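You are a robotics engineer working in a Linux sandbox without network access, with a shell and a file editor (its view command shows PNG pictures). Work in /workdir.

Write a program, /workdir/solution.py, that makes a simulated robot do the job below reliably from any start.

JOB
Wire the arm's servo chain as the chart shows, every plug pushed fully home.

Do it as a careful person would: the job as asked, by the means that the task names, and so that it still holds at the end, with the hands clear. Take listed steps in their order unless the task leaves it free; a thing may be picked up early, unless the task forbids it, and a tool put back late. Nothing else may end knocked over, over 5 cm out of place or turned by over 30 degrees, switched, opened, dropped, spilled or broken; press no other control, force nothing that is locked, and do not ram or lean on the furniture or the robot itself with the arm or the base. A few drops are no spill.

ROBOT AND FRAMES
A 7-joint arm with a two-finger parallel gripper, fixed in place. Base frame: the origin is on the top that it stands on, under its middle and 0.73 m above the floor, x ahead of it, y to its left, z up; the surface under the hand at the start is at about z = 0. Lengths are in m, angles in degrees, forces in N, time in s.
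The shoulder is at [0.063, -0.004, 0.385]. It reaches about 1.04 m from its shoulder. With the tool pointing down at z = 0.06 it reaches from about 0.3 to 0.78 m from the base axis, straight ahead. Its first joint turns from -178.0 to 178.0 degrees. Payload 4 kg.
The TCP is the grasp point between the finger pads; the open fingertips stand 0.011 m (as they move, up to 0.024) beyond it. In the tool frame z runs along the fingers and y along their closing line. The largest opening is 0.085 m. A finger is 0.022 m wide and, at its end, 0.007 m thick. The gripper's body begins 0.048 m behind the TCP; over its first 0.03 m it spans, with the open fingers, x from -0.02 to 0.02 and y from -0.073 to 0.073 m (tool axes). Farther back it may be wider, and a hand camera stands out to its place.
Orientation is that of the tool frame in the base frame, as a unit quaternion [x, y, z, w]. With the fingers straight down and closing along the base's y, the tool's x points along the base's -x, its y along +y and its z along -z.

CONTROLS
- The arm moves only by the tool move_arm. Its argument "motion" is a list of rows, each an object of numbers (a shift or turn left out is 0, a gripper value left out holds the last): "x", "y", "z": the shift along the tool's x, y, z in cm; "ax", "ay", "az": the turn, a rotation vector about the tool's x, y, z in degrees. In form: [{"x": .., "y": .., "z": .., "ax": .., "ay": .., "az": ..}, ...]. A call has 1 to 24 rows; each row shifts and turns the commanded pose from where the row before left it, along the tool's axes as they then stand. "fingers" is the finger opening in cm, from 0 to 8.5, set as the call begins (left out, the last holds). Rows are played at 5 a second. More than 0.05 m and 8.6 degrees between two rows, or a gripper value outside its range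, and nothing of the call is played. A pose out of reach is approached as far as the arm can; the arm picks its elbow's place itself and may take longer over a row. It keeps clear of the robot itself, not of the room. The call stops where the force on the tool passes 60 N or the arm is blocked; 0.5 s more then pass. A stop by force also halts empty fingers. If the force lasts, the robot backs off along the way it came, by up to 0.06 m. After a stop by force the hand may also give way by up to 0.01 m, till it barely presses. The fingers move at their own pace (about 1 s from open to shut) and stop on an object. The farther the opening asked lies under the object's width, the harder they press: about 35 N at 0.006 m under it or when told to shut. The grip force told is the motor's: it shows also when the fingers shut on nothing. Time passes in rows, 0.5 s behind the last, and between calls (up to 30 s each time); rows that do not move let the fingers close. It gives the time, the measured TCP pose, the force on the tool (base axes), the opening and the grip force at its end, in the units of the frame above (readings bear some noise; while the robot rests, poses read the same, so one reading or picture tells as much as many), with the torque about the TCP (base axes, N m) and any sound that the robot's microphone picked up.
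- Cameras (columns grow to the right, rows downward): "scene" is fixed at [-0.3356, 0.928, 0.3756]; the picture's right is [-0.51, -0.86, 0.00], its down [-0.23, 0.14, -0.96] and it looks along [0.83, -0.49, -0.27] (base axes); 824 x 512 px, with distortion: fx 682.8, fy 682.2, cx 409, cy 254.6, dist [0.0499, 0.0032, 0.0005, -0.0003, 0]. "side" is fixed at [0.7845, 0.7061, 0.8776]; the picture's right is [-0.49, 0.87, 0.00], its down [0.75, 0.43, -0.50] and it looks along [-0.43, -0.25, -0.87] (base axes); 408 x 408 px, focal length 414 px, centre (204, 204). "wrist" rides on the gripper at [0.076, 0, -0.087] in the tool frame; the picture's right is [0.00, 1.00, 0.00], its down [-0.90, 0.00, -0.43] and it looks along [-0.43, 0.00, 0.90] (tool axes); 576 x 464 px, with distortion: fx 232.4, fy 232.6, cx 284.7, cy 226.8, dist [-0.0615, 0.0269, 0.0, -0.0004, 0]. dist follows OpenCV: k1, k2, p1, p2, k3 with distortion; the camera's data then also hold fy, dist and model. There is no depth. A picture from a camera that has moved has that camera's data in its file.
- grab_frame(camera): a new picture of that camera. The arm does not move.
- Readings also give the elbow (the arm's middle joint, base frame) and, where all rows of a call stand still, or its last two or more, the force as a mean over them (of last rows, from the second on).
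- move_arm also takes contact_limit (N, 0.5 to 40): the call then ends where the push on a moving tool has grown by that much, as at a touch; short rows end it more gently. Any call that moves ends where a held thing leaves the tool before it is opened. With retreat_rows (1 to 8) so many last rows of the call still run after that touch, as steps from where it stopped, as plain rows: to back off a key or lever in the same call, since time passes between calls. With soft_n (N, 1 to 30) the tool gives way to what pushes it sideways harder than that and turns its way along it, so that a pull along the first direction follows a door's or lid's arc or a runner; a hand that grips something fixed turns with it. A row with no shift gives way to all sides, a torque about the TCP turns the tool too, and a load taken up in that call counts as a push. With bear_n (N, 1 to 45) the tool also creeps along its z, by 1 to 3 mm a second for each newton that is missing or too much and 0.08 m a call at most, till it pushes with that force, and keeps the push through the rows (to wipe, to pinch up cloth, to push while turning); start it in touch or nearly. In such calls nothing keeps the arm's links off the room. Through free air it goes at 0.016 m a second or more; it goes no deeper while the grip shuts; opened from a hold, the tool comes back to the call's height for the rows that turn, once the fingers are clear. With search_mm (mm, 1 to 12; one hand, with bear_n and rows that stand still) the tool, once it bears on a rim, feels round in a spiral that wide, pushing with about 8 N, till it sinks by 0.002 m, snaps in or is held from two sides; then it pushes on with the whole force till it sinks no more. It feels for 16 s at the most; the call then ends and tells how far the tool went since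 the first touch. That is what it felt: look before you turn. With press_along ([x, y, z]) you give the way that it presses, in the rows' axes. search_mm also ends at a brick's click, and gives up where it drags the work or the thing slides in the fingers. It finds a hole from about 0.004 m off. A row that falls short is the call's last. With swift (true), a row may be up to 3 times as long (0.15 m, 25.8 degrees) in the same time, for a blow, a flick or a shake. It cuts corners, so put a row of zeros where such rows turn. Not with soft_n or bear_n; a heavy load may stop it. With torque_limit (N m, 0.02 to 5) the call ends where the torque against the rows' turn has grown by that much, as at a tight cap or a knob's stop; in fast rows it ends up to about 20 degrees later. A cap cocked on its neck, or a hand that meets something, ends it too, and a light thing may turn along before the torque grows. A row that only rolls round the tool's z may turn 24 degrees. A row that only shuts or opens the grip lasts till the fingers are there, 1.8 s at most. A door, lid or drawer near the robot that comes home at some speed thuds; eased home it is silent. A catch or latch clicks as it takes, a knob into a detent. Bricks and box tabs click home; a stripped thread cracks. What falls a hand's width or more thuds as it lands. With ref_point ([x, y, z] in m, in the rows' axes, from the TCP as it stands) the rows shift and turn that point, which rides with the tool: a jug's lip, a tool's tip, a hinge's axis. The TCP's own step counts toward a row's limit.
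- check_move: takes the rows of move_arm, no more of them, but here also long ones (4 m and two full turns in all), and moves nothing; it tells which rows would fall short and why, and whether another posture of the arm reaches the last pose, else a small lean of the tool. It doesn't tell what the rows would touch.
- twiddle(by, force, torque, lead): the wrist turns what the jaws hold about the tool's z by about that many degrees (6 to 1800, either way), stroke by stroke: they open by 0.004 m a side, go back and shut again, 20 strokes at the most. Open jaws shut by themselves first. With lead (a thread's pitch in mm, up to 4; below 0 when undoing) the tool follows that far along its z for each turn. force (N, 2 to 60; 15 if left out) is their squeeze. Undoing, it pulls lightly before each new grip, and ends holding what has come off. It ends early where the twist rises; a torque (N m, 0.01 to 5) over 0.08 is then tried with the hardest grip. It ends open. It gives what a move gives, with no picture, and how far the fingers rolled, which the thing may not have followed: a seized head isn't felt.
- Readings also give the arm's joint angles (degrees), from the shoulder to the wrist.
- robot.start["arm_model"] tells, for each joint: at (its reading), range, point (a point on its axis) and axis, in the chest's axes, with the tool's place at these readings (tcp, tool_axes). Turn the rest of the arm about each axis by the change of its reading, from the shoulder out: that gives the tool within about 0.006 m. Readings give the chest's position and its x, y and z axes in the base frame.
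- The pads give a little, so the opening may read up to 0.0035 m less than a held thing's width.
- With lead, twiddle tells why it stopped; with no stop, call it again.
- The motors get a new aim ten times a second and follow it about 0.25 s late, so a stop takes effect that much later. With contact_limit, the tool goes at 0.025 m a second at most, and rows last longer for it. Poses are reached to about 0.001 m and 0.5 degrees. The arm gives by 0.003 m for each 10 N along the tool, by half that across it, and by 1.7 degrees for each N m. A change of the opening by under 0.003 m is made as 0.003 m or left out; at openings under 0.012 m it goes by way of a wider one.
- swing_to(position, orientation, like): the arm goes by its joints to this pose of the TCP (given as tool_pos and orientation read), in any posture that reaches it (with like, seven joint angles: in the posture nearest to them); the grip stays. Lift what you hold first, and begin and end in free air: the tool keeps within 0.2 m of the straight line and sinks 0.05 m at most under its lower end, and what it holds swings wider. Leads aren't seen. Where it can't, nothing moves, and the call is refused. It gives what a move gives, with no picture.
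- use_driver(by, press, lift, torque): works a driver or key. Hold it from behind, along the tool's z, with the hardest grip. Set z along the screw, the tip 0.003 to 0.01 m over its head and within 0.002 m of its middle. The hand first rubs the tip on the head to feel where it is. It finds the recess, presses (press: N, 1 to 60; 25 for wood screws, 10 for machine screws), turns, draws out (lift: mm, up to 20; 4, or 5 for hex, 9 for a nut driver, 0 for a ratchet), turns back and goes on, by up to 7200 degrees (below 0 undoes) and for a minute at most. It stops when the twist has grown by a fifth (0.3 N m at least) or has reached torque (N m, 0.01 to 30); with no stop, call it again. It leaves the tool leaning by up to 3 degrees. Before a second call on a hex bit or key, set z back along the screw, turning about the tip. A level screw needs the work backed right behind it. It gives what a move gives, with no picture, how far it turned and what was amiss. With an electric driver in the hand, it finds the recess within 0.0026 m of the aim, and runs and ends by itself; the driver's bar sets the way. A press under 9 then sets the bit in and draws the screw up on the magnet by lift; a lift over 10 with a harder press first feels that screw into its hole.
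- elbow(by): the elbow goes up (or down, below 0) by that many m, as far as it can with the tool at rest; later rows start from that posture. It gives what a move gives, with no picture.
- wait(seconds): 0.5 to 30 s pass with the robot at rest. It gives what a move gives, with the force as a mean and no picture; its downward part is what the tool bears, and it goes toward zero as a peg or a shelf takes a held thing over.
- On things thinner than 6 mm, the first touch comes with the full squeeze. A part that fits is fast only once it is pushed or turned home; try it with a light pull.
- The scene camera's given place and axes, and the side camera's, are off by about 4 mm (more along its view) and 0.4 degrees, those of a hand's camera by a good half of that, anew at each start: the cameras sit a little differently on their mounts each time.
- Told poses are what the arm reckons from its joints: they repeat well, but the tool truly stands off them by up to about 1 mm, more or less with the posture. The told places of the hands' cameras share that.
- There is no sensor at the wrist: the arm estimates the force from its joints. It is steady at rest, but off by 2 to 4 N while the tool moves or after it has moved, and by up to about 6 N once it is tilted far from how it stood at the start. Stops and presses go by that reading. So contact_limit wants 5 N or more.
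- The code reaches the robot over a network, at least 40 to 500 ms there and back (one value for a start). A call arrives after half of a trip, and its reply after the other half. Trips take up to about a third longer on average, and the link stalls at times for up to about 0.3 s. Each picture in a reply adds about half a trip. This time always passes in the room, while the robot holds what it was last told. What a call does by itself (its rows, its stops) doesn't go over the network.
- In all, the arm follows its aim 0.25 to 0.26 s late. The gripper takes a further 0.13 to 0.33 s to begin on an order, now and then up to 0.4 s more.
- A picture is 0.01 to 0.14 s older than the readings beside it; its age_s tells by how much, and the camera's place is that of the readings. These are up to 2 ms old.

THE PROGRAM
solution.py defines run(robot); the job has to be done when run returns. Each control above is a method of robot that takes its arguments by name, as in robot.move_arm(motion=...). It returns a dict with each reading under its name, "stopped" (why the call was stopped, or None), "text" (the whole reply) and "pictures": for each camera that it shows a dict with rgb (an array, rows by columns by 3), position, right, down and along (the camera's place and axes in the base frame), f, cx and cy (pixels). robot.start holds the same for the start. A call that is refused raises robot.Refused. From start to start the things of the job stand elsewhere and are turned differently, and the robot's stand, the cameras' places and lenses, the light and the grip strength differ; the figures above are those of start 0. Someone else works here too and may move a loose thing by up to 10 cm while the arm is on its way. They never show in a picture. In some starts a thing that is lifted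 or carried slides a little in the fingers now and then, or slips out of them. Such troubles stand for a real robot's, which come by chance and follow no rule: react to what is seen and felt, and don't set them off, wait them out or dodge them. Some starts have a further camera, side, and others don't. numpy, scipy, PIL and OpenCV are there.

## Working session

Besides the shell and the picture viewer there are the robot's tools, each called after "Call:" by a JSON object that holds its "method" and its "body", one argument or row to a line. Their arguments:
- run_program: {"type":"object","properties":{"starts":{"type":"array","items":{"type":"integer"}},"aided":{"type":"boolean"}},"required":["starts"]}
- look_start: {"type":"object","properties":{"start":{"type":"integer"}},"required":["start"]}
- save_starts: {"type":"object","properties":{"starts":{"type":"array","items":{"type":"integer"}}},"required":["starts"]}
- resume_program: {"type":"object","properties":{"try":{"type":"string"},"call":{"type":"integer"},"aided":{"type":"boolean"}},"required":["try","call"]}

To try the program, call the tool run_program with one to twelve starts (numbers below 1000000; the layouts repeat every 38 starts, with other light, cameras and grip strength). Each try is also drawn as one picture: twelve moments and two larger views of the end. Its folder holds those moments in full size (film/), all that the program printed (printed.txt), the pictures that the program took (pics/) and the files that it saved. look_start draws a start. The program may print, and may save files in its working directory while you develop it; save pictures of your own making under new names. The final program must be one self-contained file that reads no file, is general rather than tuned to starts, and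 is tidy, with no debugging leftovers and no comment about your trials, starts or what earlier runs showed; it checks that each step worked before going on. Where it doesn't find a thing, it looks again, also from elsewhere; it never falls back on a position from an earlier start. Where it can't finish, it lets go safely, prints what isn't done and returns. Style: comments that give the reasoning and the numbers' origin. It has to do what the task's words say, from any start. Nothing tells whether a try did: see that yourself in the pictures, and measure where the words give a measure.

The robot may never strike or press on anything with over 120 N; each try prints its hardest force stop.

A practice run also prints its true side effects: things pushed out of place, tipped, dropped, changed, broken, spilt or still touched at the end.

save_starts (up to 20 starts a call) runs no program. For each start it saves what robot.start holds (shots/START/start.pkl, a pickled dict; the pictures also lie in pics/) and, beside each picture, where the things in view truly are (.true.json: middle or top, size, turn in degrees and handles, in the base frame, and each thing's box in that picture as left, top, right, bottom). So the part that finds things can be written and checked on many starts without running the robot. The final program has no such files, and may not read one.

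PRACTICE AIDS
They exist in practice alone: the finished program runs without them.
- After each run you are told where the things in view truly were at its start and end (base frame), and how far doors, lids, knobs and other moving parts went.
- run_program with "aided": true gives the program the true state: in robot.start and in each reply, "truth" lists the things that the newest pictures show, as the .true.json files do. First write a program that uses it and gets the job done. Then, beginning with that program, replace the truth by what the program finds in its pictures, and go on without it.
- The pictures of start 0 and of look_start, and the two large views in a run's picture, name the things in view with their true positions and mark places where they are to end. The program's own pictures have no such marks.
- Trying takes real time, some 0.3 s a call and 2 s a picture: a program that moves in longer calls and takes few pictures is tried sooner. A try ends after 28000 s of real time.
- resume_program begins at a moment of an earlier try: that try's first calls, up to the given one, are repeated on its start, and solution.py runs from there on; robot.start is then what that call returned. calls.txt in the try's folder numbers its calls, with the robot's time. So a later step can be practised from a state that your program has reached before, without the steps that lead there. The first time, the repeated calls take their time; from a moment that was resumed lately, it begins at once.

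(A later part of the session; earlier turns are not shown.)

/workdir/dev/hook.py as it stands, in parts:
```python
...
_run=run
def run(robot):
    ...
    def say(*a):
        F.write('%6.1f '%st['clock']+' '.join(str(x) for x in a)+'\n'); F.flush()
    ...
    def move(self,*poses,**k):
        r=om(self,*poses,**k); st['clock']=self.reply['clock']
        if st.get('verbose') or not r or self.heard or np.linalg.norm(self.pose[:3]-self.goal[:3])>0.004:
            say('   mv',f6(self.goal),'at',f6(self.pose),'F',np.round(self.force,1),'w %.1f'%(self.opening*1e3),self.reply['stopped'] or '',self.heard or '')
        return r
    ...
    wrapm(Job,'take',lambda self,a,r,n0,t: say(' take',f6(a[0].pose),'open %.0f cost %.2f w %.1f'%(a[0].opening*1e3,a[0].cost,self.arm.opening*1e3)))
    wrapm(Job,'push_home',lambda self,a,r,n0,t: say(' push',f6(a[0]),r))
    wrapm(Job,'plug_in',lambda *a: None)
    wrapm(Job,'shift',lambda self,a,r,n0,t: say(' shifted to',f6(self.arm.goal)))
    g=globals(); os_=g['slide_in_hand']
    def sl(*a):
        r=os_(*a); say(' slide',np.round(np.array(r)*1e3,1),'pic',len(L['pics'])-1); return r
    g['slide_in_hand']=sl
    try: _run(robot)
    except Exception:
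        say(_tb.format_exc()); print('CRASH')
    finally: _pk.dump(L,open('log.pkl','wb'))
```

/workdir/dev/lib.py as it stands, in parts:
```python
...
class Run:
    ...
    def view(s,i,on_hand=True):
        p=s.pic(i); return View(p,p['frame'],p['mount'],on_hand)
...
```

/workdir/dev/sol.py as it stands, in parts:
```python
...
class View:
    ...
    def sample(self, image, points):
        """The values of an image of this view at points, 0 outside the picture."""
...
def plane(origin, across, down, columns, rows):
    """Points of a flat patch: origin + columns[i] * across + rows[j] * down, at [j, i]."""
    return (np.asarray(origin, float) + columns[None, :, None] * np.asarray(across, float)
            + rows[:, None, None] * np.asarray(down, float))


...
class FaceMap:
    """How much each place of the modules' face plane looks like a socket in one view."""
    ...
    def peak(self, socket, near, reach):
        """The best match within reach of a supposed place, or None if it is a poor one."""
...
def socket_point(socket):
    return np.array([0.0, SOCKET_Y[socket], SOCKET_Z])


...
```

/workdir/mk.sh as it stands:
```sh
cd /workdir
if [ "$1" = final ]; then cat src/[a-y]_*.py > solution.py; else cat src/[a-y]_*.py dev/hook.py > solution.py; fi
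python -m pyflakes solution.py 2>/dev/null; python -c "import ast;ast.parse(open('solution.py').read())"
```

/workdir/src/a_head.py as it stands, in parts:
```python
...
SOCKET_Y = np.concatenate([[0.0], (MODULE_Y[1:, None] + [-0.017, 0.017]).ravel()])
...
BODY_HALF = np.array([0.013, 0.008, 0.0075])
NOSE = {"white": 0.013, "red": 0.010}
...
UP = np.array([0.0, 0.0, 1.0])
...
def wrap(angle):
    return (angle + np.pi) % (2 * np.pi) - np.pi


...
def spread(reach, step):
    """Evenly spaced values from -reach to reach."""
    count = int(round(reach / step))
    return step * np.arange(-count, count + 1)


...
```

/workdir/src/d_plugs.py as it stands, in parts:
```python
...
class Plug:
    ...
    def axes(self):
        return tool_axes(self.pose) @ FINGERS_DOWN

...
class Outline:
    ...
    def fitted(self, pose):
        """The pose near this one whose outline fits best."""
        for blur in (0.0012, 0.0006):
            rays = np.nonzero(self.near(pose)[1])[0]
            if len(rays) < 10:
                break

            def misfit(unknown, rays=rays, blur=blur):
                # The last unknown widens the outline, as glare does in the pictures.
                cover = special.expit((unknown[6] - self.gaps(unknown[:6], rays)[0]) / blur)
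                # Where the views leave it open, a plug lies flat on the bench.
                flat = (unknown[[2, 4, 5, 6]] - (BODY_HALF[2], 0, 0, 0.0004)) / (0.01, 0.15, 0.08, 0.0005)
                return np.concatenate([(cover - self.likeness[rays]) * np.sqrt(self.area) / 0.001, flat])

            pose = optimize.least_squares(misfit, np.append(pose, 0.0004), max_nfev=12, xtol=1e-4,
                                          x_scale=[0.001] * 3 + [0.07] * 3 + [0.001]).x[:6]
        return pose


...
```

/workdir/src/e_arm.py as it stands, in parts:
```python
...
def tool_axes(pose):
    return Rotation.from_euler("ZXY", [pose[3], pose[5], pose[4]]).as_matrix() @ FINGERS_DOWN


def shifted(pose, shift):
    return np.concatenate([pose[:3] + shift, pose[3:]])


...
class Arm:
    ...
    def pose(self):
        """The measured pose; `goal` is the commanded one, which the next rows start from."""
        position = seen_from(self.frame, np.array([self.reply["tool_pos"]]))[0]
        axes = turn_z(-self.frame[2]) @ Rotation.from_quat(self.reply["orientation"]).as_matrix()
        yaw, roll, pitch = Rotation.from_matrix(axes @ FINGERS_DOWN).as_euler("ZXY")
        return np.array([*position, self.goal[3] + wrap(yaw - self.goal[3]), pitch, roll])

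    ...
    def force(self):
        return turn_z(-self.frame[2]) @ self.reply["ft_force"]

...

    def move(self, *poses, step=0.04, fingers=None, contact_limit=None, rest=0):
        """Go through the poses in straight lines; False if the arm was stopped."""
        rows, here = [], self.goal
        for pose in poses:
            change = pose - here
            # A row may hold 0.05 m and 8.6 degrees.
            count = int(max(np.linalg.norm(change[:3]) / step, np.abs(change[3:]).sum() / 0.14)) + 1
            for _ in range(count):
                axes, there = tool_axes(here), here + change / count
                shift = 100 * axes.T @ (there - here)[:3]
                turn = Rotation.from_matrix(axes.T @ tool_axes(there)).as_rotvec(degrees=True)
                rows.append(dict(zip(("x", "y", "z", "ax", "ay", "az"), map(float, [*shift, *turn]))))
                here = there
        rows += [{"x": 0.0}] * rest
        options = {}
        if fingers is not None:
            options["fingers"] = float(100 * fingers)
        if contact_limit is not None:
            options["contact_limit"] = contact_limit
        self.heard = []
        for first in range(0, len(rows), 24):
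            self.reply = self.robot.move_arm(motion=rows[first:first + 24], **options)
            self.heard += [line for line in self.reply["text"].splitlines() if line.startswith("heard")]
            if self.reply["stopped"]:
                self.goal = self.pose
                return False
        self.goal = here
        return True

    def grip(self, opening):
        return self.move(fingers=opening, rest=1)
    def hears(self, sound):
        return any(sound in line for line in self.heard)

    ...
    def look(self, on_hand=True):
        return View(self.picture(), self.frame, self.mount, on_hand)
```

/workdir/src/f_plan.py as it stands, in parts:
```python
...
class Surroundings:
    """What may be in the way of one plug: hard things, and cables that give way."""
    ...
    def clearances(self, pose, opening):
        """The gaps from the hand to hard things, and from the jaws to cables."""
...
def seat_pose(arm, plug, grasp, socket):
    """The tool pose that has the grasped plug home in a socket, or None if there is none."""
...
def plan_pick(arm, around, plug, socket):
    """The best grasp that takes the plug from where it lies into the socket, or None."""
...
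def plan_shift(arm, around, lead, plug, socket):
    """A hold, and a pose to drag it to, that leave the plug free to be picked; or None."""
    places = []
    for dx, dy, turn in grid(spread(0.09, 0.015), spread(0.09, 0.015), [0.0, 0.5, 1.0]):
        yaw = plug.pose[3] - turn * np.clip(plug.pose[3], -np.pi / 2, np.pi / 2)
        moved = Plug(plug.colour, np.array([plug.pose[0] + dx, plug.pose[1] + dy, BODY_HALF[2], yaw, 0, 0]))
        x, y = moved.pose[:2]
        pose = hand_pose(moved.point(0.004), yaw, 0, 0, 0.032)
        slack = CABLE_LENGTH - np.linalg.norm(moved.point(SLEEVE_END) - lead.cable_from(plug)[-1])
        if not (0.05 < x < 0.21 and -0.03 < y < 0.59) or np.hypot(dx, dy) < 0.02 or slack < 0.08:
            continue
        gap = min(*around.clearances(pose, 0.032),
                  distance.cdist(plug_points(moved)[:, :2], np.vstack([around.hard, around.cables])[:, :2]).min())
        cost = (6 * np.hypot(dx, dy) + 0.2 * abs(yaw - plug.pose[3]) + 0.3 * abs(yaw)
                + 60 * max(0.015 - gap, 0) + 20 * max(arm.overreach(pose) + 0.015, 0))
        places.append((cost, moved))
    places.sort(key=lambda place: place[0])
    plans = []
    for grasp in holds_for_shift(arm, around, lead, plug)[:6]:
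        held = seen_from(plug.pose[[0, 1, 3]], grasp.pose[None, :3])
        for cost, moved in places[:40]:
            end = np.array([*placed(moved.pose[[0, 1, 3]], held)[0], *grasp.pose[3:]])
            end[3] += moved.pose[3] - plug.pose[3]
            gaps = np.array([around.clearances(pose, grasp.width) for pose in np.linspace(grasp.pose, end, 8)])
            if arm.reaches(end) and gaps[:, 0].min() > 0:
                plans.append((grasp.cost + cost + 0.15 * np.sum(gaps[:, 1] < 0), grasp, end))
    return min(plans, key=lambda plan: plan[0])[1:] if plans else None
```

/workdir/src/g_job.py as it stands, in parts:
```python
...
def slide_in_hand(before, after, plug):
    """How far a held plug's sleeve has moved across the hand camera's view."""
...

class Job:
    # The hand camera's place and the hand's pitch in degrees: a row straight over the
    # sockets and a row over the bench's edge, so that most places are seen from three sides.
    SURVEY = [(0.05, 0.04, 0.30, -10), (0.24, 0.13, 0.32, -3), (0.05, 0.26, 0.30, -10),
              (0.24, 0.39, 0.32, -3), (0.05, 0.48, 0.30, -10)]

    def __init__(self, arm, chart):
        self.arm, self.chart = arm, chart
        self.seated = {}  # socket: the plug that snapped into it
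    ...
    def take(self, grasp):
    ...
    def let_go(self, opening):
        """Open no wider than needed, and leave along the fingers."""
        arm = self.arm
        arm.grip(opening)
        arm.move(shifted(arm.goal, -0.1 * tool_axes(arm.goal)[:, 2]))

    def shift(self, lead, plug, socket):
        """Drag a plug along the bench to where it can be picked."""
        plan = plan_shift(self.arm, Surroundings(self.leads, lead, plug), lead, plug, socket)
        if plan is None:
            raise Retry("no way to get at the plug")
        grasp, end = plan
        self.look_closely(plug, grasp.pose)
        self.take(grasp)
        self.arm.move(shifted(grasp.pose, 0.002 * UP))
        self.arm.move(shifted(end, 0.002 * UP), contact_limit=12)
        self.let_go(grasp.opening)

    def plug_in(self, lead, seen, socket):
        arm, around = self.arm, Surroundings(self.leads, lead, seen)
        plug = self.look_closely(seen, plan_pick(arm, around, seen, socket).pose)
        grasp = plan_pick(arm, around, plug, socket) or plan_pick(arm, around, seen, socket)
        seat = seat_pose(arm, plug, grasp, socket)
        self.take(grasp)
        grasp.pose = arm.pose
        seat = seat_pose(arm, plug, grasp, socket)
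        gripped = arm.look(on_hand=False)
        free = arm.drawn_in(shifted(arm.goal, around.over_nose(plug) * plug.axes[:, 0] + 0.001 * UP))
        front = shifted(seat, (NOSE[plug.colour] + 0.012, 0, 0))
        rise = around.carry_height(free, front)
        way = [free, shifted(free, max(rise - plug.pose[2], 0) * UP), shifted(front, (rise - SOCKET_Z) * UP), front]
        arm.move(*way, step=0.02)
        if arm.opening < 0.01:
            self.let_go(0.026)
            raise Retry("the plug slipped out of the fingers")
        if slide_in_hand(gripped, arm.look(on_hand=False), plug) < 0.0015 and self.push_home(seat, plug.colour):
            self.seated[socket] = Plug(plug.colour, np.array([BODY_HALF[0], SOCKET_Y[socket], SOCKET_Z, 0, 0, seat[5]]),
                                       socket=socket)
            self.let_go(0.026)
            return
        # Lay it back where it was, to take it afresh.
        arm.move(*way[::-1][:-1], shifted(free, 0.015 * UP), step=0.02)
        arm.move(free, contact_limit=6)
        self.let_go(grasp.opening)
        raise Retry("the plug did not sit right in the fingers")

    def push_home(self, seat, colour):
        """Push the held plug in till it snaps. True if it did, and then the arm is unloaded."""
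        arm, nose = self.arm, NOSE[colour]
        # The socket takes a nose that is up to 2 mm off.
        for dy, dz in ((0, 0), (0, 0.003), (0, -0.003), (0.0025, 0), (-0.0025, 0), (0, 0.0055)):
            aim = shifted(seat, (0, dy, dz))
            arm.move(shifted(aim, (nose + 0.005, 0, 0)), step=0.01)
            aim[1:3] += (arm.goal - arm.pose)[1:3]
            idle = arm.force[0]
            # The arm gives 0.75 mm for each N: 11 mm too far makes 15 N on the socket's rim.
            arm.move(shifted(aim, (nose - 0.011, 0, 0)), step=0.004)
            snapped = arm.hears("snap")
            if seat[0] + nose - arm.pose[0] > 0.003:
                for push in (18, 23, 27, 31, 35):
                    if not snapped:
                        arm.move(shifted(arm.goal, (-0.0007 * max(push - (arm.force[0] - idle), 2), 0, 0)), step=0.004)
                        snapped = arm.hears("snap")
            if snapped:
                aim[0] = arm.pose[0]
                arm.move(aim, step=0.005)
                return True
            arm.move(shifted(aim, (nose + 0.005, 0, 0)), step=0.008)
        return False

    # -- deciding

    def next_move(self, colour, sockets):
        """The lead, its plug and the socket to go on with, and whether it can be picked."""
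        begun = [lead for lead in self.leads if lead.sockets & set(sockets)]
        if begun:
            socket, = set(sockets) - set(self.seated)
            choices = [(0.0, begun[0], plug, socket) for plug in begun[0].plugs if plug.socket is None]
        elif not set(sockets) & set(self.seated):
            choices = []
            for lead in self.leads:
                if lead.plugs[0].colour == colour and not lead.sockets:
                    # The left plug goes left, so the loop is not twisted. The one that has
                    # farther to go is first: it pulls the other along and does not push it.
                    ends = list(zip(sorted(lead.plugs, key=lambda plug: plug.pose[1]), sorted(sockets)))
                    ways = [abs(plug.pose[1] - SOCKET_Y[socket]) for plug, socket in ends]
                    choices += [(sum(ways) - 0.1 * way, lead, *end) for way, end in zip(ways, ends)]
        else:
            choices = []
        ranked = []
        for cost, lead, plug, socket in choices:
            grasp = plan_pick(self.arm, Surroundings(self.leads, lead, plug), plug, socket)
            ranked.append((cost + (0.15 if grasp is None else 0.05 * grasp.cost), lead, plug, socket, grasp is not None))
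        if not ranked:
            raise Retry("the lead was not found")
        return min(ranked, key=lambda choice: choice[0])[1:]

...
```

View /workdir/v/a.png

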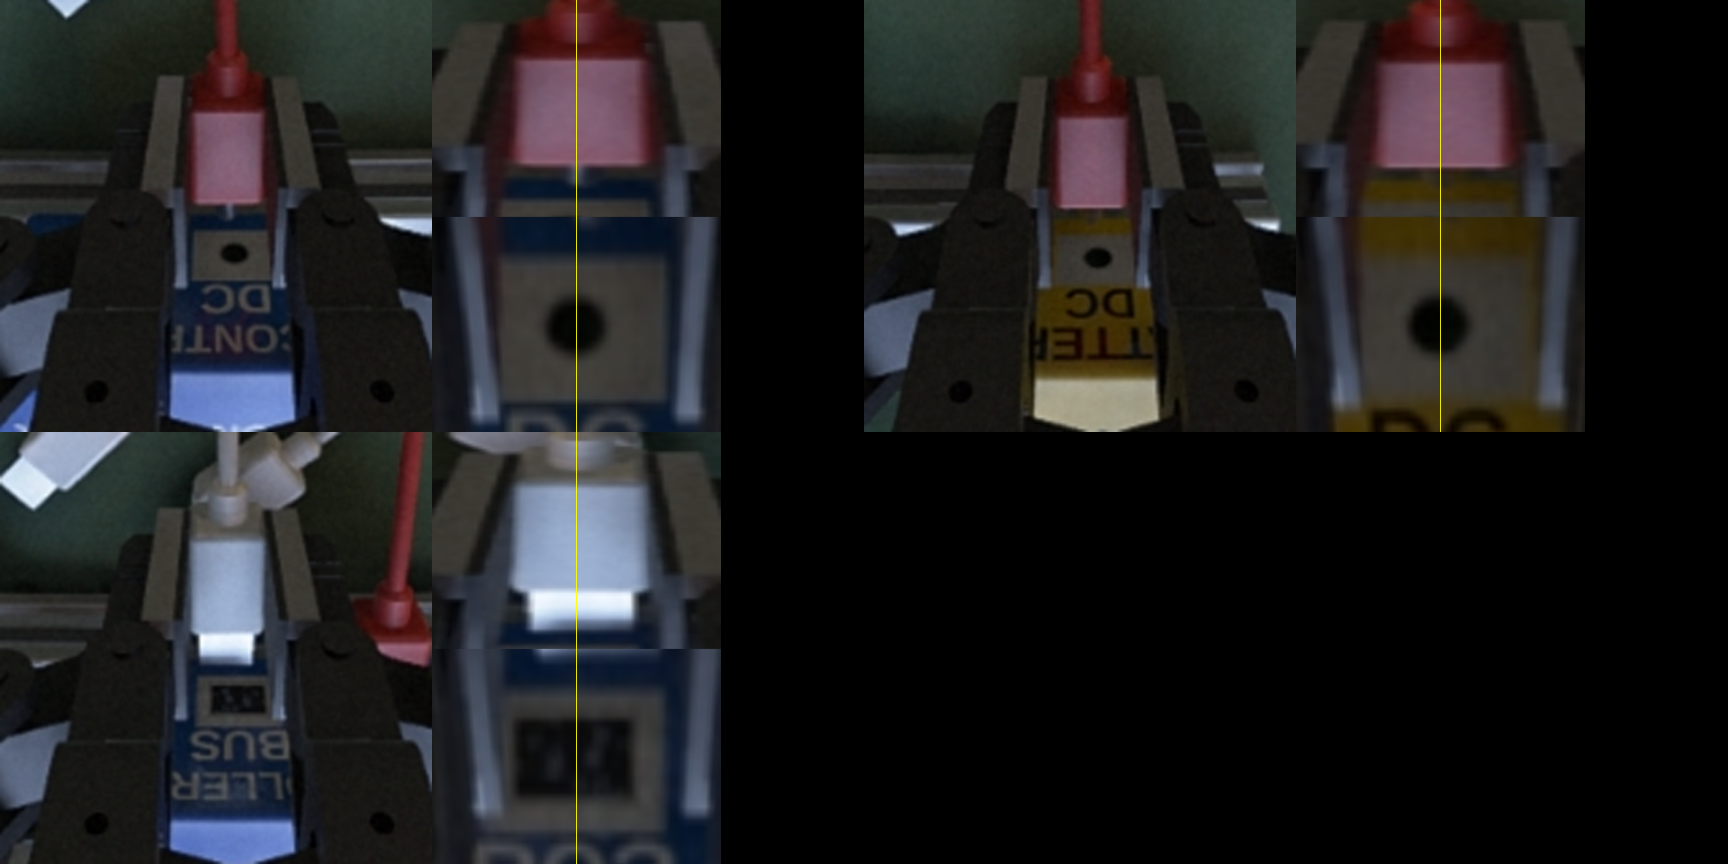

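View /workdir/v/b.png

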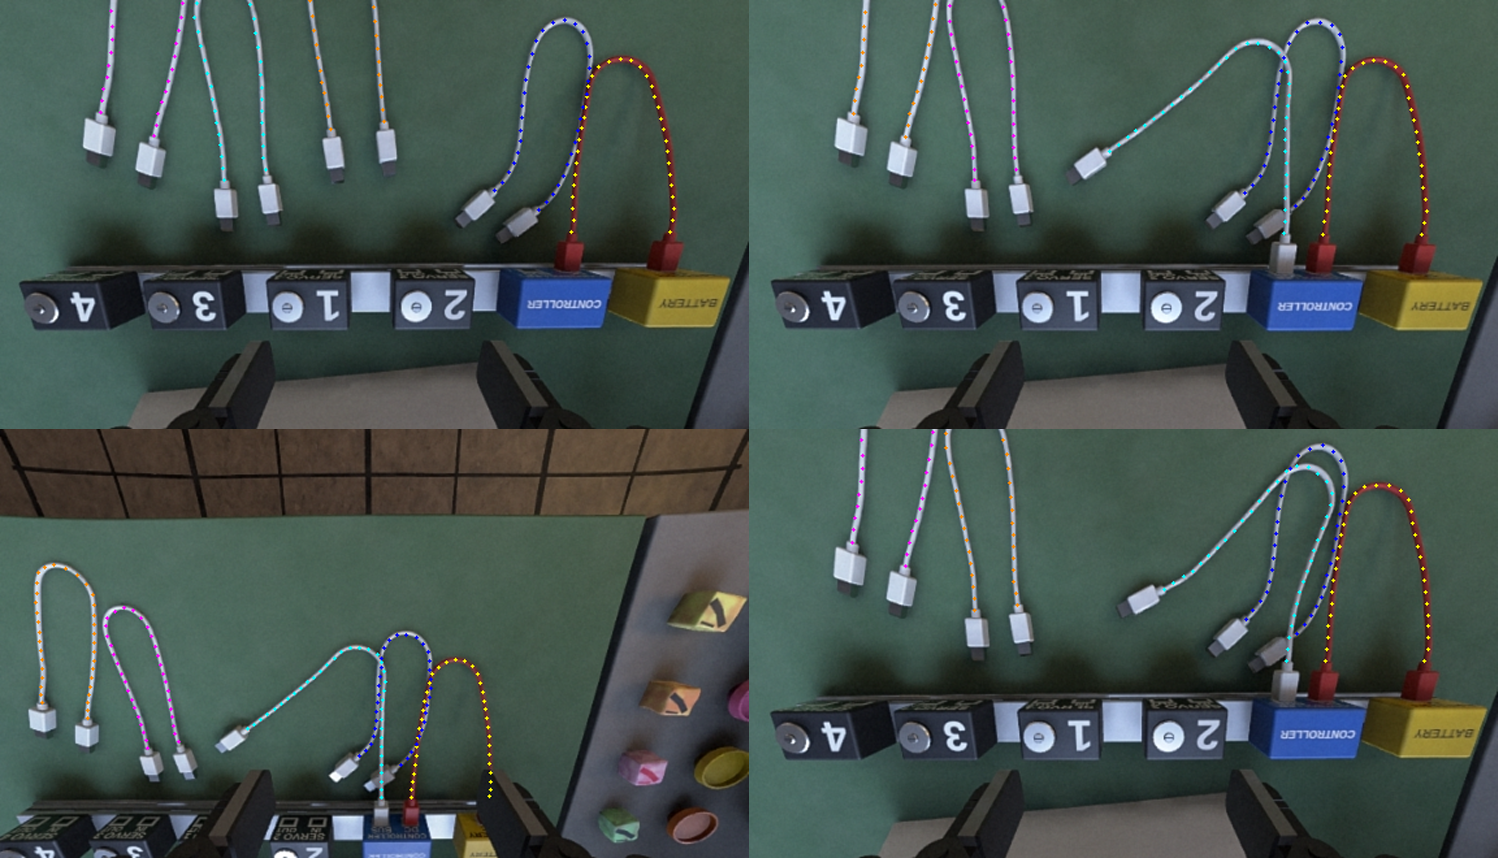

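```bash
cd /workdir && python - <<'E'
def sub(f,a,b):
    s=open(f).read(); assert a in s,(f,a); open(f,'w').write(s.replace(a,b))
sub('src/d_plugs.py','''x_scale=[0.001] * 3 + [0.07] * 3 + [0.001]).x[:6]
        return pose''','''x_scale=[0.001] * 3 + [0.07] * 3 + [0.001]).x[:6]
        return np.concatenate([pose[:3], wrap(pose[3:])])''')
sub('src/e_arm.py','''contact_limit=None, rest=0):
        """Go through the poses in straight lines; False if the arm was stopped."""''','''contact_limit=None, rest=0, pressing=False):
        """Go through the poses in straight lines; False if the arm was stopped.

        Rows are relative, so small errors add up. Unless the arm is `pressing` and gives
        way, a part of what it is off by is therefore taken into account.
        """''')
sub('src/e_arm.py','''        self.goal = here
        return True''','''        self.goal = here
        if poses and not pressing:
            self.goal = here + 0.3 * (self.pose - here)
        return True''')
sub('src/f_plan.py','''0.2 * abs(yaw - plug.pose[3]) + 0.3 * abs(yaw)''','''0.4 * abs(yaw - plug.pose[3]) + 0.8 * max(abs(yaw) - 1.4, 0)''')
s=open('src/g_job.py').read()
a=s.index('    def push_home'); b=s.index('    # -- deciding')
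s=s[:a]+'''    def push_home(self, seat, colour):
        """Push the held plug in till it snaps. True if it did, and then the arm is unloaded."""
        arm, nose = self.arm, NOSE[colour]
        # The socket takes a nose that is up to 2 mm off.
        for dy, dz in ((0, 0), (0, 0.003), (0, -0.003), (0.002, 0), (-0.002, 0), (0, 0.0055)):
            aim = shifted(seat, (0, dy, dz))
            arm.move(shifted(aim, (nose + 0.005, 0, 0)), step=0.01)
            aim[1:3] += (arm.goal - arm.pose)[1:3]
            idle = arm.force[0]
            # The arm gives 0.75 mm for each N: 11 mm too far makes 15 N on the socket's rim.
            arm.move(shifted(aim, (nose - 0.011, 0, 0)), step=0.004, pressing=True)
            snapped = arm.hears("snap")
            if seat[0] + nose - arm.pose[0] > 0.003:
                for push in (18, 23, 27, 31, 35):
                    if not snapped:
                        deeper = shifted(arm.goal, (-0.0007 * max(push - (arm.force[0] - idle), 2), 0, 0))
                        deeper[4] = aim[4] + np.radians(0.09) * push  # the hand tips by that much
                        arm.move(deeper, step=0.004, pressing=True)
                        snapped = arm.hears("snap")
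            if snapped:
                aim[0] = arm.pose[0]
                arm.move(aim, step=0.005, pressing=True)
                return True
            arm.move(shifted(aim, (nose + 0.005, 0, 0)), step=0.008)
        return False

'''+s[b:]
s=s.replace('''choices += [(sum(ways) - 0.1 * way, lead, *end) for way, end in zip(ways, ends)]''','''place = np.mean([plug.pose[1] for plug in lead.plugs])
                    choices += [(place - 0.1 * way, lead, *end) for way, end in zip(ways, ends)]''')
s=s.replace('''        grasp = plan_pick(arm, around, plug, socket) or plan_pick(arm, around, seen, socket)
        seat = seat_pose(arm, plug, grasp, socket)
        self.take(grasp)
        grasp.pose = arm.pose
        seat = seat_pose(arm, plug, grasp, socket)
''','''        grasp = plan_pick(arm, around, plug, socket)
        if grasp is None:
            return self.shift(lead, seen, socket)
        seat = seat_pose(arm, plug, grasp, socket)
        self.take(grasp)
        # The plug lies in the hand as the hand really stood, but centred between the pads.
        missed = (arm.pose - grasp.pose)[:3] @ tool_axes(grasp.pose) * (1, 0, 1)
        seat = shifted(seat, tool_axes(seat) @ missed)
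''')
s=s.replace('''        if slide_in_hand(gripped, arm.look(on_hand=False), plug) < 0.0015 and self.push_home(seat, plug.colour):
''','''        view = arm.look(on_hand=False)
        seat[1] += aim_error(view, arm.pose[:3] - seat[:3], socket, seat[5])
        if slide_in_hand(gripped, view, plug) < 0.0015 and self.push_home(seat, plug.colour):
''')
s=s.replace('''class Job:''','''def aim_error(view, away, socket, roll):
    """How far to the side of where it was thought to be the socket is from the held plug.

    `away` leads from the plug's place in the socket to its place now. Seeing both in one
    picture cancels the errors of the camera's mount and of the arm.
    """
    hole = FaceMap(view, SOCKET_Y[socket] + np.array([-0.02, 0.02]), 0.02).peak(socket, socket_point(socket), 0.003)
    plug = Plug("", np.array([*(socket_point(socket) + (BODY_HALF[0], 0, 0) + away), 0, 0, roll]))
    along, across, up = plug.axes.T
    ys = spread(0.013, 0.0001)
    top = plane(plug.pose[:3] + BODY_HALF[2] * up, across, along, ys, spread(0.008, 0.001))
    slope = np.gradient(ndimage.gaussian_filter1d(view.sample(view.rgb, top)[..., 0].mean(axis=0), 4))
    left, right = (ys[np.argmax(-side * slope * (np.abs(ys - side * 0.0075) < 0.0025))] for side in (-1, 1))
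    if hole is None or not 0.013 < right - left < 0.017:
        return 0.0
    return hole[1] - SOCKET_Y[socket] - (left + right) / 2


class Job:''')
s=s.replace('''        self.arm.move(shifted(end, 0.002 * UP), contact_limit=12)
        self.let_go(grasp.opening)''','''        self.arm.move(shifted(end, 0.002 * UP), contact_limit=12)
        # A plug that its cable turns back may jam between jaws that open only a little.
        roomy = [opening for opening in (0.038, 0.048) if min(around.clearances(end, opening)) > 0]
        self.let_go(max([grasp.opening] + roomy))''')
s=s.replace('''        plan = plan_shift(self.arm, Surroundings(self.leads, lead, plug), lead, plug, socket)''','''        around = Surroundings(self.leads, lead, plug)
        plan = plan_shift(self.arm, around, lead, plug, socket)''')
open('src/g_job.py','w').write(s)
sub('dev/hook.py',"    try: _run(robot)","""    oa=g['aim_error']
    def ae(*a):
        r=oa(*a); say(' aim %.2f'%(r*1e3)); return r
    g['aim_error']=ae
    try: _run(robot)""")
sub('dev/hook.py',"if st.get('verbose') or not r or self.heard or np.linalg.norm(self.pose[:3]-self.goal[:3])>0.004:","if k.get('pressing') or not r or self.heard or np.linalg.norm(self.pose[:3]-self.goal[:3])>0.005:")
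E
sh mk.sh
```

```text
(no output)
```

Call:
{"method": "run_program", "body": {
  "starts": [0,4,28],
  "aided": true
}}

```text
start 0: the program ran to its end; ended at 583 s after 333 calls; force stops 0; side effects: none; picture: runs/011_start0/film.png
truly, at the start (base frame, m): power lead middle [0.614, 0.551, 0.003]; power plug middle [0.598, 0.446, 0.008], turned 158.0 degrees; power plug middle [0.553, 0.464, 0.008], turned 158.0 degrees; bus lead middle [0.427, 0.568, 0.003]; bus plug middle [0.458, 0.465, 0.008], turned -176.0 degrees; bus plug middle [0.41, 0.462, 0.008], turned -176.0 degrees; bus lead middle [0.328, 0.503, 0.003]; bus plug middle [0.357, 0.399, 0.008], turned -177.0 degrees; bus plug middle [0.309, 0.397, 0.008], turned -177.0 degrees; bus lead middle [0.181, 0.55, 0.004]; bus plug middle [0.208, 0.446, 0.008], turned -178.0 degrees; bus plug middle [0.159, 0.444, 0.008], turned -179.0 degrees; bus lead middle [0.137, 0.473, 0.003]; bus plug middle [0.192, 0.38, 0.008], turned -164.0 degrees; bus plug middle [0.146, 0.366, 0.008], turned -162.0 degrees; wiring chart middle [0.345, 0.107, 0.133], turned 169.0 degrees
truly, at the end (base frame, m): power lead middle [0.55, 0.427, 0.022]; power plug middle [0.595, 0.327, 0.042], turned 180.0 degrees; power plug middle [0.507, 0.327, 0.042], turned -180.0 degrees; bus lead middle [0.324, 0.459, 0.015]; bus plug middle [0.463, 0.458, 0.008], turned -102.0 degrees; bus plug middle [0.297, 0.326, 0.042], turned 180.0 degrees; bus lead middle [0.328, 0.503, 0.003]; bus plug middle [0.357, 0.399, 0.008], turned -177.0 degrees; bus plug middle [0.309, 0.397, 0.008], turned -177.0 degrees; bus lead middle [0.181, 0.55, 0.004]; bus plug middle [0.208, 0.446, 0.008], turned -178.0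 degrees; bus plug middle [0.159, 0.444, 0.008], turned -179.0 degrees; bus lead middle [0.137, 0.473, 0.003]; bus plug middle [0.192, 0.38, 0.008], turned -164.0 degrees; bus plug middle [0.146, 0.366, 0.008], turned -162.0 degrees; target cube middle [0.79, 0.457, 0.016], turned 177.0 degrees
BUS to 1 IN: the plug did not sit right in the fingers
BUS to 1 IN: the plug did not sit right in the fingers
BUS to 1 IN: the plug did not sit right in the fingers
BUS to 1 IN: the plug did not sit right in the fingers
BUS to 1 IN: the plug did not sit right in the fingers
BUS to 1 IN: the plug did not sit right in the fingers
BUS to 1 IN: the plug did not sit right in the fingers
BUS to 1 IN: the plug did not sit right in the fingers
BUS to 1 IN: the plug did not sit right in the fingers
Stopped: BUS to 1 IN would not go in.

start 4: the program ran to its end; ended at 864 s after 504 calls; force stops 0; side effects: none; picture: runs/011_start4/film.png
truly, at the start (base frame, m): power lead middle [0.694, 0.092, 0.003]; power plug middle [0.625, 0.013, 0.008], turned 126.0 degrees; power plug middle [0.596, 0.052, 0.008], turned 126.0 degrees; bus lead middle [0.607, 0.126, 0.003]; bus plug middle [0.496, 0.122, 0.008], turned 62.0 degrees; bus plug middle [0.519, 0.164, 0.008], turned 62.0 degrees; bus lead middle [0.622, 0.29, 0.003]; bus plug middle [0.521, 0.254, 0.008], turned 97.0 degrees; bus plug middle [0.515, 0.301, 0.008], turned 97.0 degrees; bus lead middle [0.579, 0.388, 0.003]; bus plug middle [0.476, 0.363, 0.008], turned 95.0 degrees; bus plug middle [0.473, 0.406, 0.008], turned 88.0 degrees; bus lead middle [0.621, 0.458, 0.003]; bus plug middle [0.513, 0.474, 0.008], turned 69.0 degrees; bus plug middle [0.533, 0.517, 0.008], turned 69.0 degrees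; target cube middle [0.557, -0.19, 0.016], turned 87.0 degrees
truly, at the end (base frame, m): power lead middle [0.527, 0.049, 0.022]; power plug middle [0.427, 0.005, 0.042], turned 90.0 degrees; power plug middle [0.427, 0.093, 0.042], turned 89.0 degrees; bus lead middle [0.518, 0.224, 0.023]; bus plug middle [0.426, 0.127, 0.042], turned 90.0 degrees; bus plug middle [0.426, 0.303, 0.042], turned 90.0 degrees; bus lead middle [0.556, 0.201, 0.012]; bus plug middle [0.426, 0.201, 0.042], turned 90.0 degrees; bus plug middle [0.562, 0.327, 0.008], turned 14.0 degrees; bus lead middle [0.579, 0.388, 0.003]; bus plug middle [0.476, 0.363, 0.008], turned 95.0 degrees; bus plug middle [0.473, 0.406, 0.008], turned 88.0 degrees; bus lead middle [0.621, 0.458, 0.003]; bus plug middle [0.513, 0.474, 0.008], turned 69.0 degrees; bus plug middle [0.533, 0.517, 0.008], turned 69.0 degrees; wiring chart middle [0.192, 0.315, 0.133], turned 96.0 degrees
battery DC to controller DC: the plug did not sit right in the fingers
BUS to 1 IN: the plug did not sit right in the fingers
1 OUT to 2 IN: the plug did not sit right in the fingers
1 OUT to 2 IN: the plug did not sit right in the fingers
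1 OUT to 2 IN: the plug did not sit right in the fingers
1 OUT to 2 IN: the plug did not sit right in the fingers
1 OUT to 2 IN: the plug did not sit right in the fingers
1 OUT to 2 IN: the plug did not sit right in the fingers
1 OUT to 2 IN: the plug did not sit right in the fingers
1 OUT to 2 IN: the plug did not sit right in the fingers
Stopped: 1 OUT to 2 IN would not go in.

start 28: the program ran to its end; ended at 888 s after 574 calls; force stops 0; side effects: none; picture: runs/011_start28/film.png
truly, at the start (base frame, m): power lead middle [0.886, -0.06, 0.003]; power plug middle [0.857, -0.162, 0.008], turned 151.0 degrees; power plug middle [0.815, -0.139, 0.008], turned 151.0 degrees; bus lead middle [0.796, 0.028, 0.003]; bus plug middle [0.746, -0.067, 0.008], turned 139.0 degrees; bus plug middle [0.709, -0.036, 0.008], turned 139.0 degrees; bus lead middle [0.721, 0.137, 0.003]; bus plug middle [0.708, 0.031, 0.008], turned 160.0 degrees; bus plug middle [0.663, 0.047, 0.008], turned 160.0 degrees; bus lead middle [0.61, 0.236, 0.003]; bus plug middle [0.594, 0.129, 0.008], turned 159.0 degrees; bus plug middle [0.549, 0.147, 0.008], turned 159.0 degrees; bus lead middle [0.601, 0.337, 0.003]; bus plug middle [0.545, 0.245, 0.008], turned 136.0 degrees; bus plug middle [0.511, 0.278, 0.008], turned 136.0 degrees; wiring chart middle [0.481, -0.186, 0.133], turned 132.0 degrees
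truly, at the end (base frame, m): power lead middle [0.796, -0.028, 0.014]; power plug middle [0.845, -0.119, 0.008], turned -175.0 degrees; power plug middle [0.732, -0.127, 0.042], turned 135.0 degrees; bus lead middle [0.772, 0.041, 0.003]; bus plug middle [0.743, -0.067, 0.008], turned 159.0 degrees; bus plug middle [0.708, -0.037, 0.008], turned 153.0 degrees; bus lead middle [0.721, 0.137, 0.003]; bus plug middle [0.708, 0.031, 0.008], turned 160.0 degrees; bus plug middle [0.663, 0.047, 0.008], turned 160.0 degrees; bus lead middle [0.61, 0.236, 0.003]; bus plug middle [0.594, 0.129, 0.008], turned 159.0 degrees; bus plug middle [0.549, 0.147, 0.008], turned 159.0 degrees; bus lead middle [0.601, 0.337, 0.003]; bus plug middle [0.545, 0.245, 0.008], turned 136.0 degrees; bus plug middle [0.511, 0.278, 0.008], turned 136.0 degrees; target cube middle [0.961, -0.298, 0.016], turned 141.0 degrees
battery DC to controller DC: the plug did not sit right in the fingers
battery DC to controller DC: the plug did not sit right in the fingers
battery DC to controller DC: the plug did not sit right in the fingers
battery DC to controller DC: the plug did not sit right in the fingers
battery DC to controller DC: the plug did not sit right in the fingers
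battery DC to controller DC: the plug did not sit right in the fingers
battery DC to controller DC: the plug did not sit right in the fingers
battery DC to controller DC: the plug did not sit right in the fingers
Stopped: battery DC to controller DC would not go in.
```

```bash
cd /workdir && for s in 0 4 28; do echo == $s; grep -v -e survey -e '   mv' -e close runs/011_start$s/trace.txt | cut -c8-100 | tr '\n' ';' | sed 's/next /\n/g; s/RETRY[^;]*/RETRY/g' | cut -c1-200; done; grep -A45 '\-> 2 pick' runs/011_start0/trace.txt | head -24 | cut -c1-130
```

```text
== 0

red (150.4 41.1 9.0|-22 2 -6) -> 1 pick; take (154.5 39.4 28.5|-22 0 0) open 32 cost 0.08 w 15.8; aim 0.00; slide 0.0 pic 14; push (16.5 88.0 62.1|0 0 0) True;
red (100.3 -29.2 8.1|47 2 3) -> 0 pick; take (102.7 -26.6 28.5|48 0 0) open 32 cost 0.08 w 15.8; aim 0.00; slide 0.6 pic 23; push (17.5 0.0 62.5|0 0 0) True;
white (148.3 184.6 9.1|4 -0 -2) -> 5 pick; take (151.5 184.8 28.5|4 0 0) open 32 cost 0.08 w 15.8; aim 0.00; slide 0.0 pic 32; push (17.0 298.0 62.6|0 0 0) True;
white (139.9 137.0 9.6|68 -1 5) -> 2 pick; take (142.1 140.8 28.5|68 0 0) open 32 cost 0.08 w 15.8; aim 0.00; slide inf pic 41;plug_in RETRY;
white (141.3 136.9 9.7|70 0 6) -> 2 pick; take (142.8 140.3 28.5|71 0 0) open 32 cost 0.08 w 15.8; aim 0.00; slide inf pic 50;plug_in RETRY;
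white (141.8 137.0 10.0|73 -1 1) -> 2 pick; take (143.4 140.2 28.5|73 0 0) open 32 cost 0.08 w 15.8; aim 0.00; slide inf pic 59;plug_in RETRY;
white (142.4 136.5 9.2|74 -2 2) -> 2 pick; take (143.8 139.9 28.5|74 0 0) open 32 cost 0.08 w 15.8; aim 0.00; slide inf pic 68;plug_in RETRY;
white (142.2 136.2 9.3|75 -2 2) -> 2 pick; take (143.5 139.2 28.5|75 0 0) open 32 cost 0.08 w 15.8; aim 0.00; slide inf pic 77;plug_in RETRY;
white (142.5 135.8 10.3|75 5 5) -> 2 pick; take (143.7 139.4 28.5|76 0 0) open 32 cost 0.08 w 15.8; aim 0.00; slide inf pic 91;plug_in RETRY;
white (142.7 135.5 9.6|77 -2 2) -> 2 pick; take (143.8 139.4 28.5|77 0 0) open 32 cost 0.08 w 15.8; aim 0.00; slide inf pic 100;plug_in RETRY;
white (142.5 135.5 10.2|78 2 2) -> 2 pick; take (143.8 139.0 28.5|79 0 0) open 32 cost 0.08 w 15.8; aim 0.00; slide inf pic 109;plug_in RETRY;
white (142.4 134.9 9.8|79 1 3) -> 2 pick; take (143.7 140.2 30.5|78 3 0) open 32 cost 0.08 w 15.8; aim 0.00; slide inf pic 118;plug_in RETRY;
== 4

red (182.5 47.4 7.2|38 -3 3) -> 1 pick; take (185.8 49.3 28.5|35 0 0) open 32 cost 0.08 w 16.1; aim 1.06; slide 0.0 pic 14; push (16.6 89.1 63.6|0 0 0) True;
red (210.1 -27.7 7.2|82 -1 -4) -> 0 pick; take (210.8 -23.7 28.5|81 0 0) open 32 cost 0.08 w 16.1; aim 1.90; slide 0.0 pic 23; push (16.7 1.9 62.6|0 0 0) False;plug_in RETRY;
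red (210.0 -29.4 6.5|93 1 -1) -> 0 pick; take (209.7 -24.8 28.5|94 0 0) open 32 cost 0.08 w 16.1; aim 1.14; slide 0.6 pic 32; push (16.9 1.1 63.3|0 0 0) True;
white (55.4 162.8 9.2|-41 3 -3) -> 5 pick; take (62.0 157.3 28.5|-41 0 0) open 32 cost 0.16 w 16.1; aim 0.78; slide 0.6 pic 41; push (20.8 298.8 62.9|0 0 0) True;
white (40.8 133.8 8.9|29 1 1) -> 2 pick; take (50.9 138.6 28.5|30 0 0) open 25 cost 0.46 w 16.1; aim 0.00; slide 0.0 pic 50; push (25.5 122.0 63.3|0 0 0) False;plug_in RETRY;
white (55.1 146.0 8.9|32 0 0) -> 2 pick; take (58.0 147.2 28.5|33 0 0) open 32 cost 0.08 w 16.1; aim 1.27; slide 0.0 pic 59; push (16.7 123.3 63.2|0 0 0) True;
white (107.5 249.0 8.8|7 1 2) -> 3 pick; take (111.3 249.4 28.5|7 0 0) open 25 cost 0.22 w 16.1; aim 0.72; slide 0.0 pic 68; push (16.6 196.7 62.8|0 0 0) True;
white (89.3 301.8 8.9|-40 -2 -9) -> 6 SHIFT; take (80.5 313.3 28.7|-40 -15 -8) open 30 cost 1.43 w 16.8; shifted to (129.4 355.6 126.5|-40 -15 -8);
white (145.4 318.3 8.4|-71 0 -2) -> 6 pick; take (146.9 314.9 28.5|-71 0 0) open 32 cost 0.08 w 16.1; aim 0.00; slide 4.7 pic 84;plug_in RETRY;
white (145.9 318.2 8.1|-72 -1 -1) -> 6 pick; take (147.3 314.9 28.5|-72 0 0) open 32 cost 0.08 w 16.1; aim 0.99; slide 4.7 pic 93;plug_in RETRY;
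white (145.4 318.9 8.6|-74 -0 -1) -> 6 pick; take (146.9 315.5 28.5|-73 0 0) open 32 cost 0.08 w 16.1; aim 0.00; slide 4.7 pic 102;plug_in RETRY;
white (145.5 318.9 8.4|-74 -1 -1) -> 6 pick; take (147.0 315.6 28.5|-74 0 0) open 32 cost 0.08 w 16.1; aim 0.00; slide 4.7 pic 111;plug_in RETRY;
white (146.4 318.6 8.2|-75 -0 -1) -> 6 pick; take (147.9 315.4 28.5|-75 0 0) open 32 cost 0.08 w 16.1; aim -2.79; slide 4.7 pic 120;plug_in RETRY;
white (146.7 318.0 8.2|-75 -0 -1) -> 6 pick; take (148.1 314.5 28.5|-75 0 0) open 32 cost 0.08 w 16.1; aim 0.77; slide 4.1 pic 129;plug_in RETRY;
white (147.1 318.5 8.8|-76 -0 -2) -> 6 pick; take (148.5 315.1 28.5|-76 0 0) open 32 cost 0.08 w 16.1; aim 0.00; slide 4.1 pic 138;plug_in RETRY;
white (147.6 318.8 8.3|-77 -0 -2) -> 6 pick; take (148.8 315.5 28.5|-77 0 0) open 32 cost 0.08 w 16.1; aim 1.19; slide 4.1 pic 147;plug_in RETRY;
== 28

red (65.0 20.8 8.3|17 -1 5) -> 1 pick; take (69.2 26.2 29.5|17 -6 -8) open 32 cost 0.68 w 16.8; aim 2.33; slide 0.0 pic 14; push (18.6 90.3 64.2|0 -6 0) True;
red (76.1 -24.1 7.7|36 -2 3) -> 0 SHIFT; take (81.7 -10.7 29.8|61 30 -8) open 41 cost 1.25 w 17.2; shifted to (95.6 99.0 117.0|61 30 -8);
red (75.8 30.5 7.6|47 4 -2) -> 0 pick; take (78.5 39.3 28.5|47 0 -8) open 32 cost 0.58 w 16.4; aim 0.00; slide 0.0 pic 30; push (21.2 6.5 61.9|0 0 -18) False;plug_in RETRY;
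red (74.4 29.2 7.3|44 5 0) -> 0 pick; take (79.1 38.4 28.5|44 0 -8) open 32 cost 0.66 w 16.4; aim 2.84; slide 0.0 pic 39; push (24.8 9.6 62.9|0 0 -18) False;plug_in RETRY;
red (78.8 26.9 8.5|38 5 5) -> 0 pick; take (83.4 39.0 29.7|39 0 -15) open 25 cost 1.17 w 16.8; aim 0.00; slide 0.0 pic 48; push (24.6 7.2 64.2|0 0 -18) False;plug_in RETRY;
red (84.8 27.6 8.0|42 4 4) -> 0 pick; take (86.1 38.1 30.7|43 0 -15) open 32 cost 1.05 w 17.2; aim 1.65; slide 0.0 pic 57; push (21.0 9.0 64.7|0 0 -18) False;plug_in RETRY;
red (92.9 28.7 8.0|43 4 4) -> 0 pick; take (91.7 38.1 32.6|43 1 -15) open 32 cost 0.87 w 16.8; aim 0.00; slide 0.0 pic 66; push (16.5 6.7 62.6|0 0 -18) False;plug_in RETRY;
red (91.1 28.0 7.8|41 4 3) -> 0 pick; take (90.3 36.9 31.0|42 2 -15) open 32 cost 0.87 w 17.5; aim 1.13; slide 0.0 pic 75; push (17.0 7.8 62.4|0 0 -18) False;plug_in RETRY;
red (88.1 19.2 8.0|36 3 4) -> 0 pick; take (87.3 26.8 30.7|37 0 -15) open 32 cost 0.87 w 17.5; aim 1.50; slide 0.0 pic 84; push (16.9 9.0 65.0|0 0 -18) False;plug_in RETRY;
red (94.0 15.0 7.4|44 4 4) -> 0 pick; take (91.7 20.3 30.7|45 0 -15) open 32 cost 0.87 w 17.5; aim 1.60; slide 0.6 pic 93; push (16.8 9.1 65.2|0 0 -18) False;plug_in RETRY;
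 151.5 next white (139.9 137.0 9.6|68 -1 5) -> 2 pick
 168.4  close (140.6 137.1 7.5|68 0 0) pics 38
 174.9  take (142.1 140.8 28.5|68 0 0) open 32 cost 0.08 w 15.8
 178.7  aim 0.00
 178.7  slide inf pic 41
 186.2 plug_in RETRY the plug did not sit right in the fingers pics 38 42
 197.1 survey 4 pics 42 47 cpu 12 costs [9, 8, 8, 9, 7] [[0, 1], [5]]
 197.1 next white (141.3 136.9 9.7|70 0 6) -> 2 pick
 212.8  close (141.4 136.5 7.5|71 0 0) pics 47
 219.4  take (142.8 140.3 28.5|71 0 0) open 32 cost 0.08 w 15.8
 223.2  aim 0.00
 223.2  slide inf pic 50
 230.7 plug_in RETRY the plug did not sit right in the fingers pics 47 51
 241.6 survey 5 pics 51 56 cpu 12 costs [10, 9, 9, 8, 7] [[0, 1], [5]]
 241.6 next white (141.8 137.0 10.0|73 -1 1) -> 2 pick
 258.0  close (142.2 136.4 7.5|73 0 0) pics 56
 264.8  take (143.4 140.2 28.5|73 0 0) open 32 cost 0.08 w 15.8
 268.7  aim 0.00
 268.7  slide inf pic 59
 276.5 plug_in RETRY the plug did not sit right in the fingers pics 56 60
 287.2 survey 6 pics 60 65 cpu 12 costs [9, 9, 8, 8, 7] [[0, 1], [5]]
 287.2 next white (142.4 136.5 9.2|74 -2 2) -> 2 pick
 303.0  close (142.7 136.0 7.5|74 0 0) pics 65
 308.9  take (143.8 139.9 28.5|74 0 0) open 32 cost 0.08 w 15.8
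```

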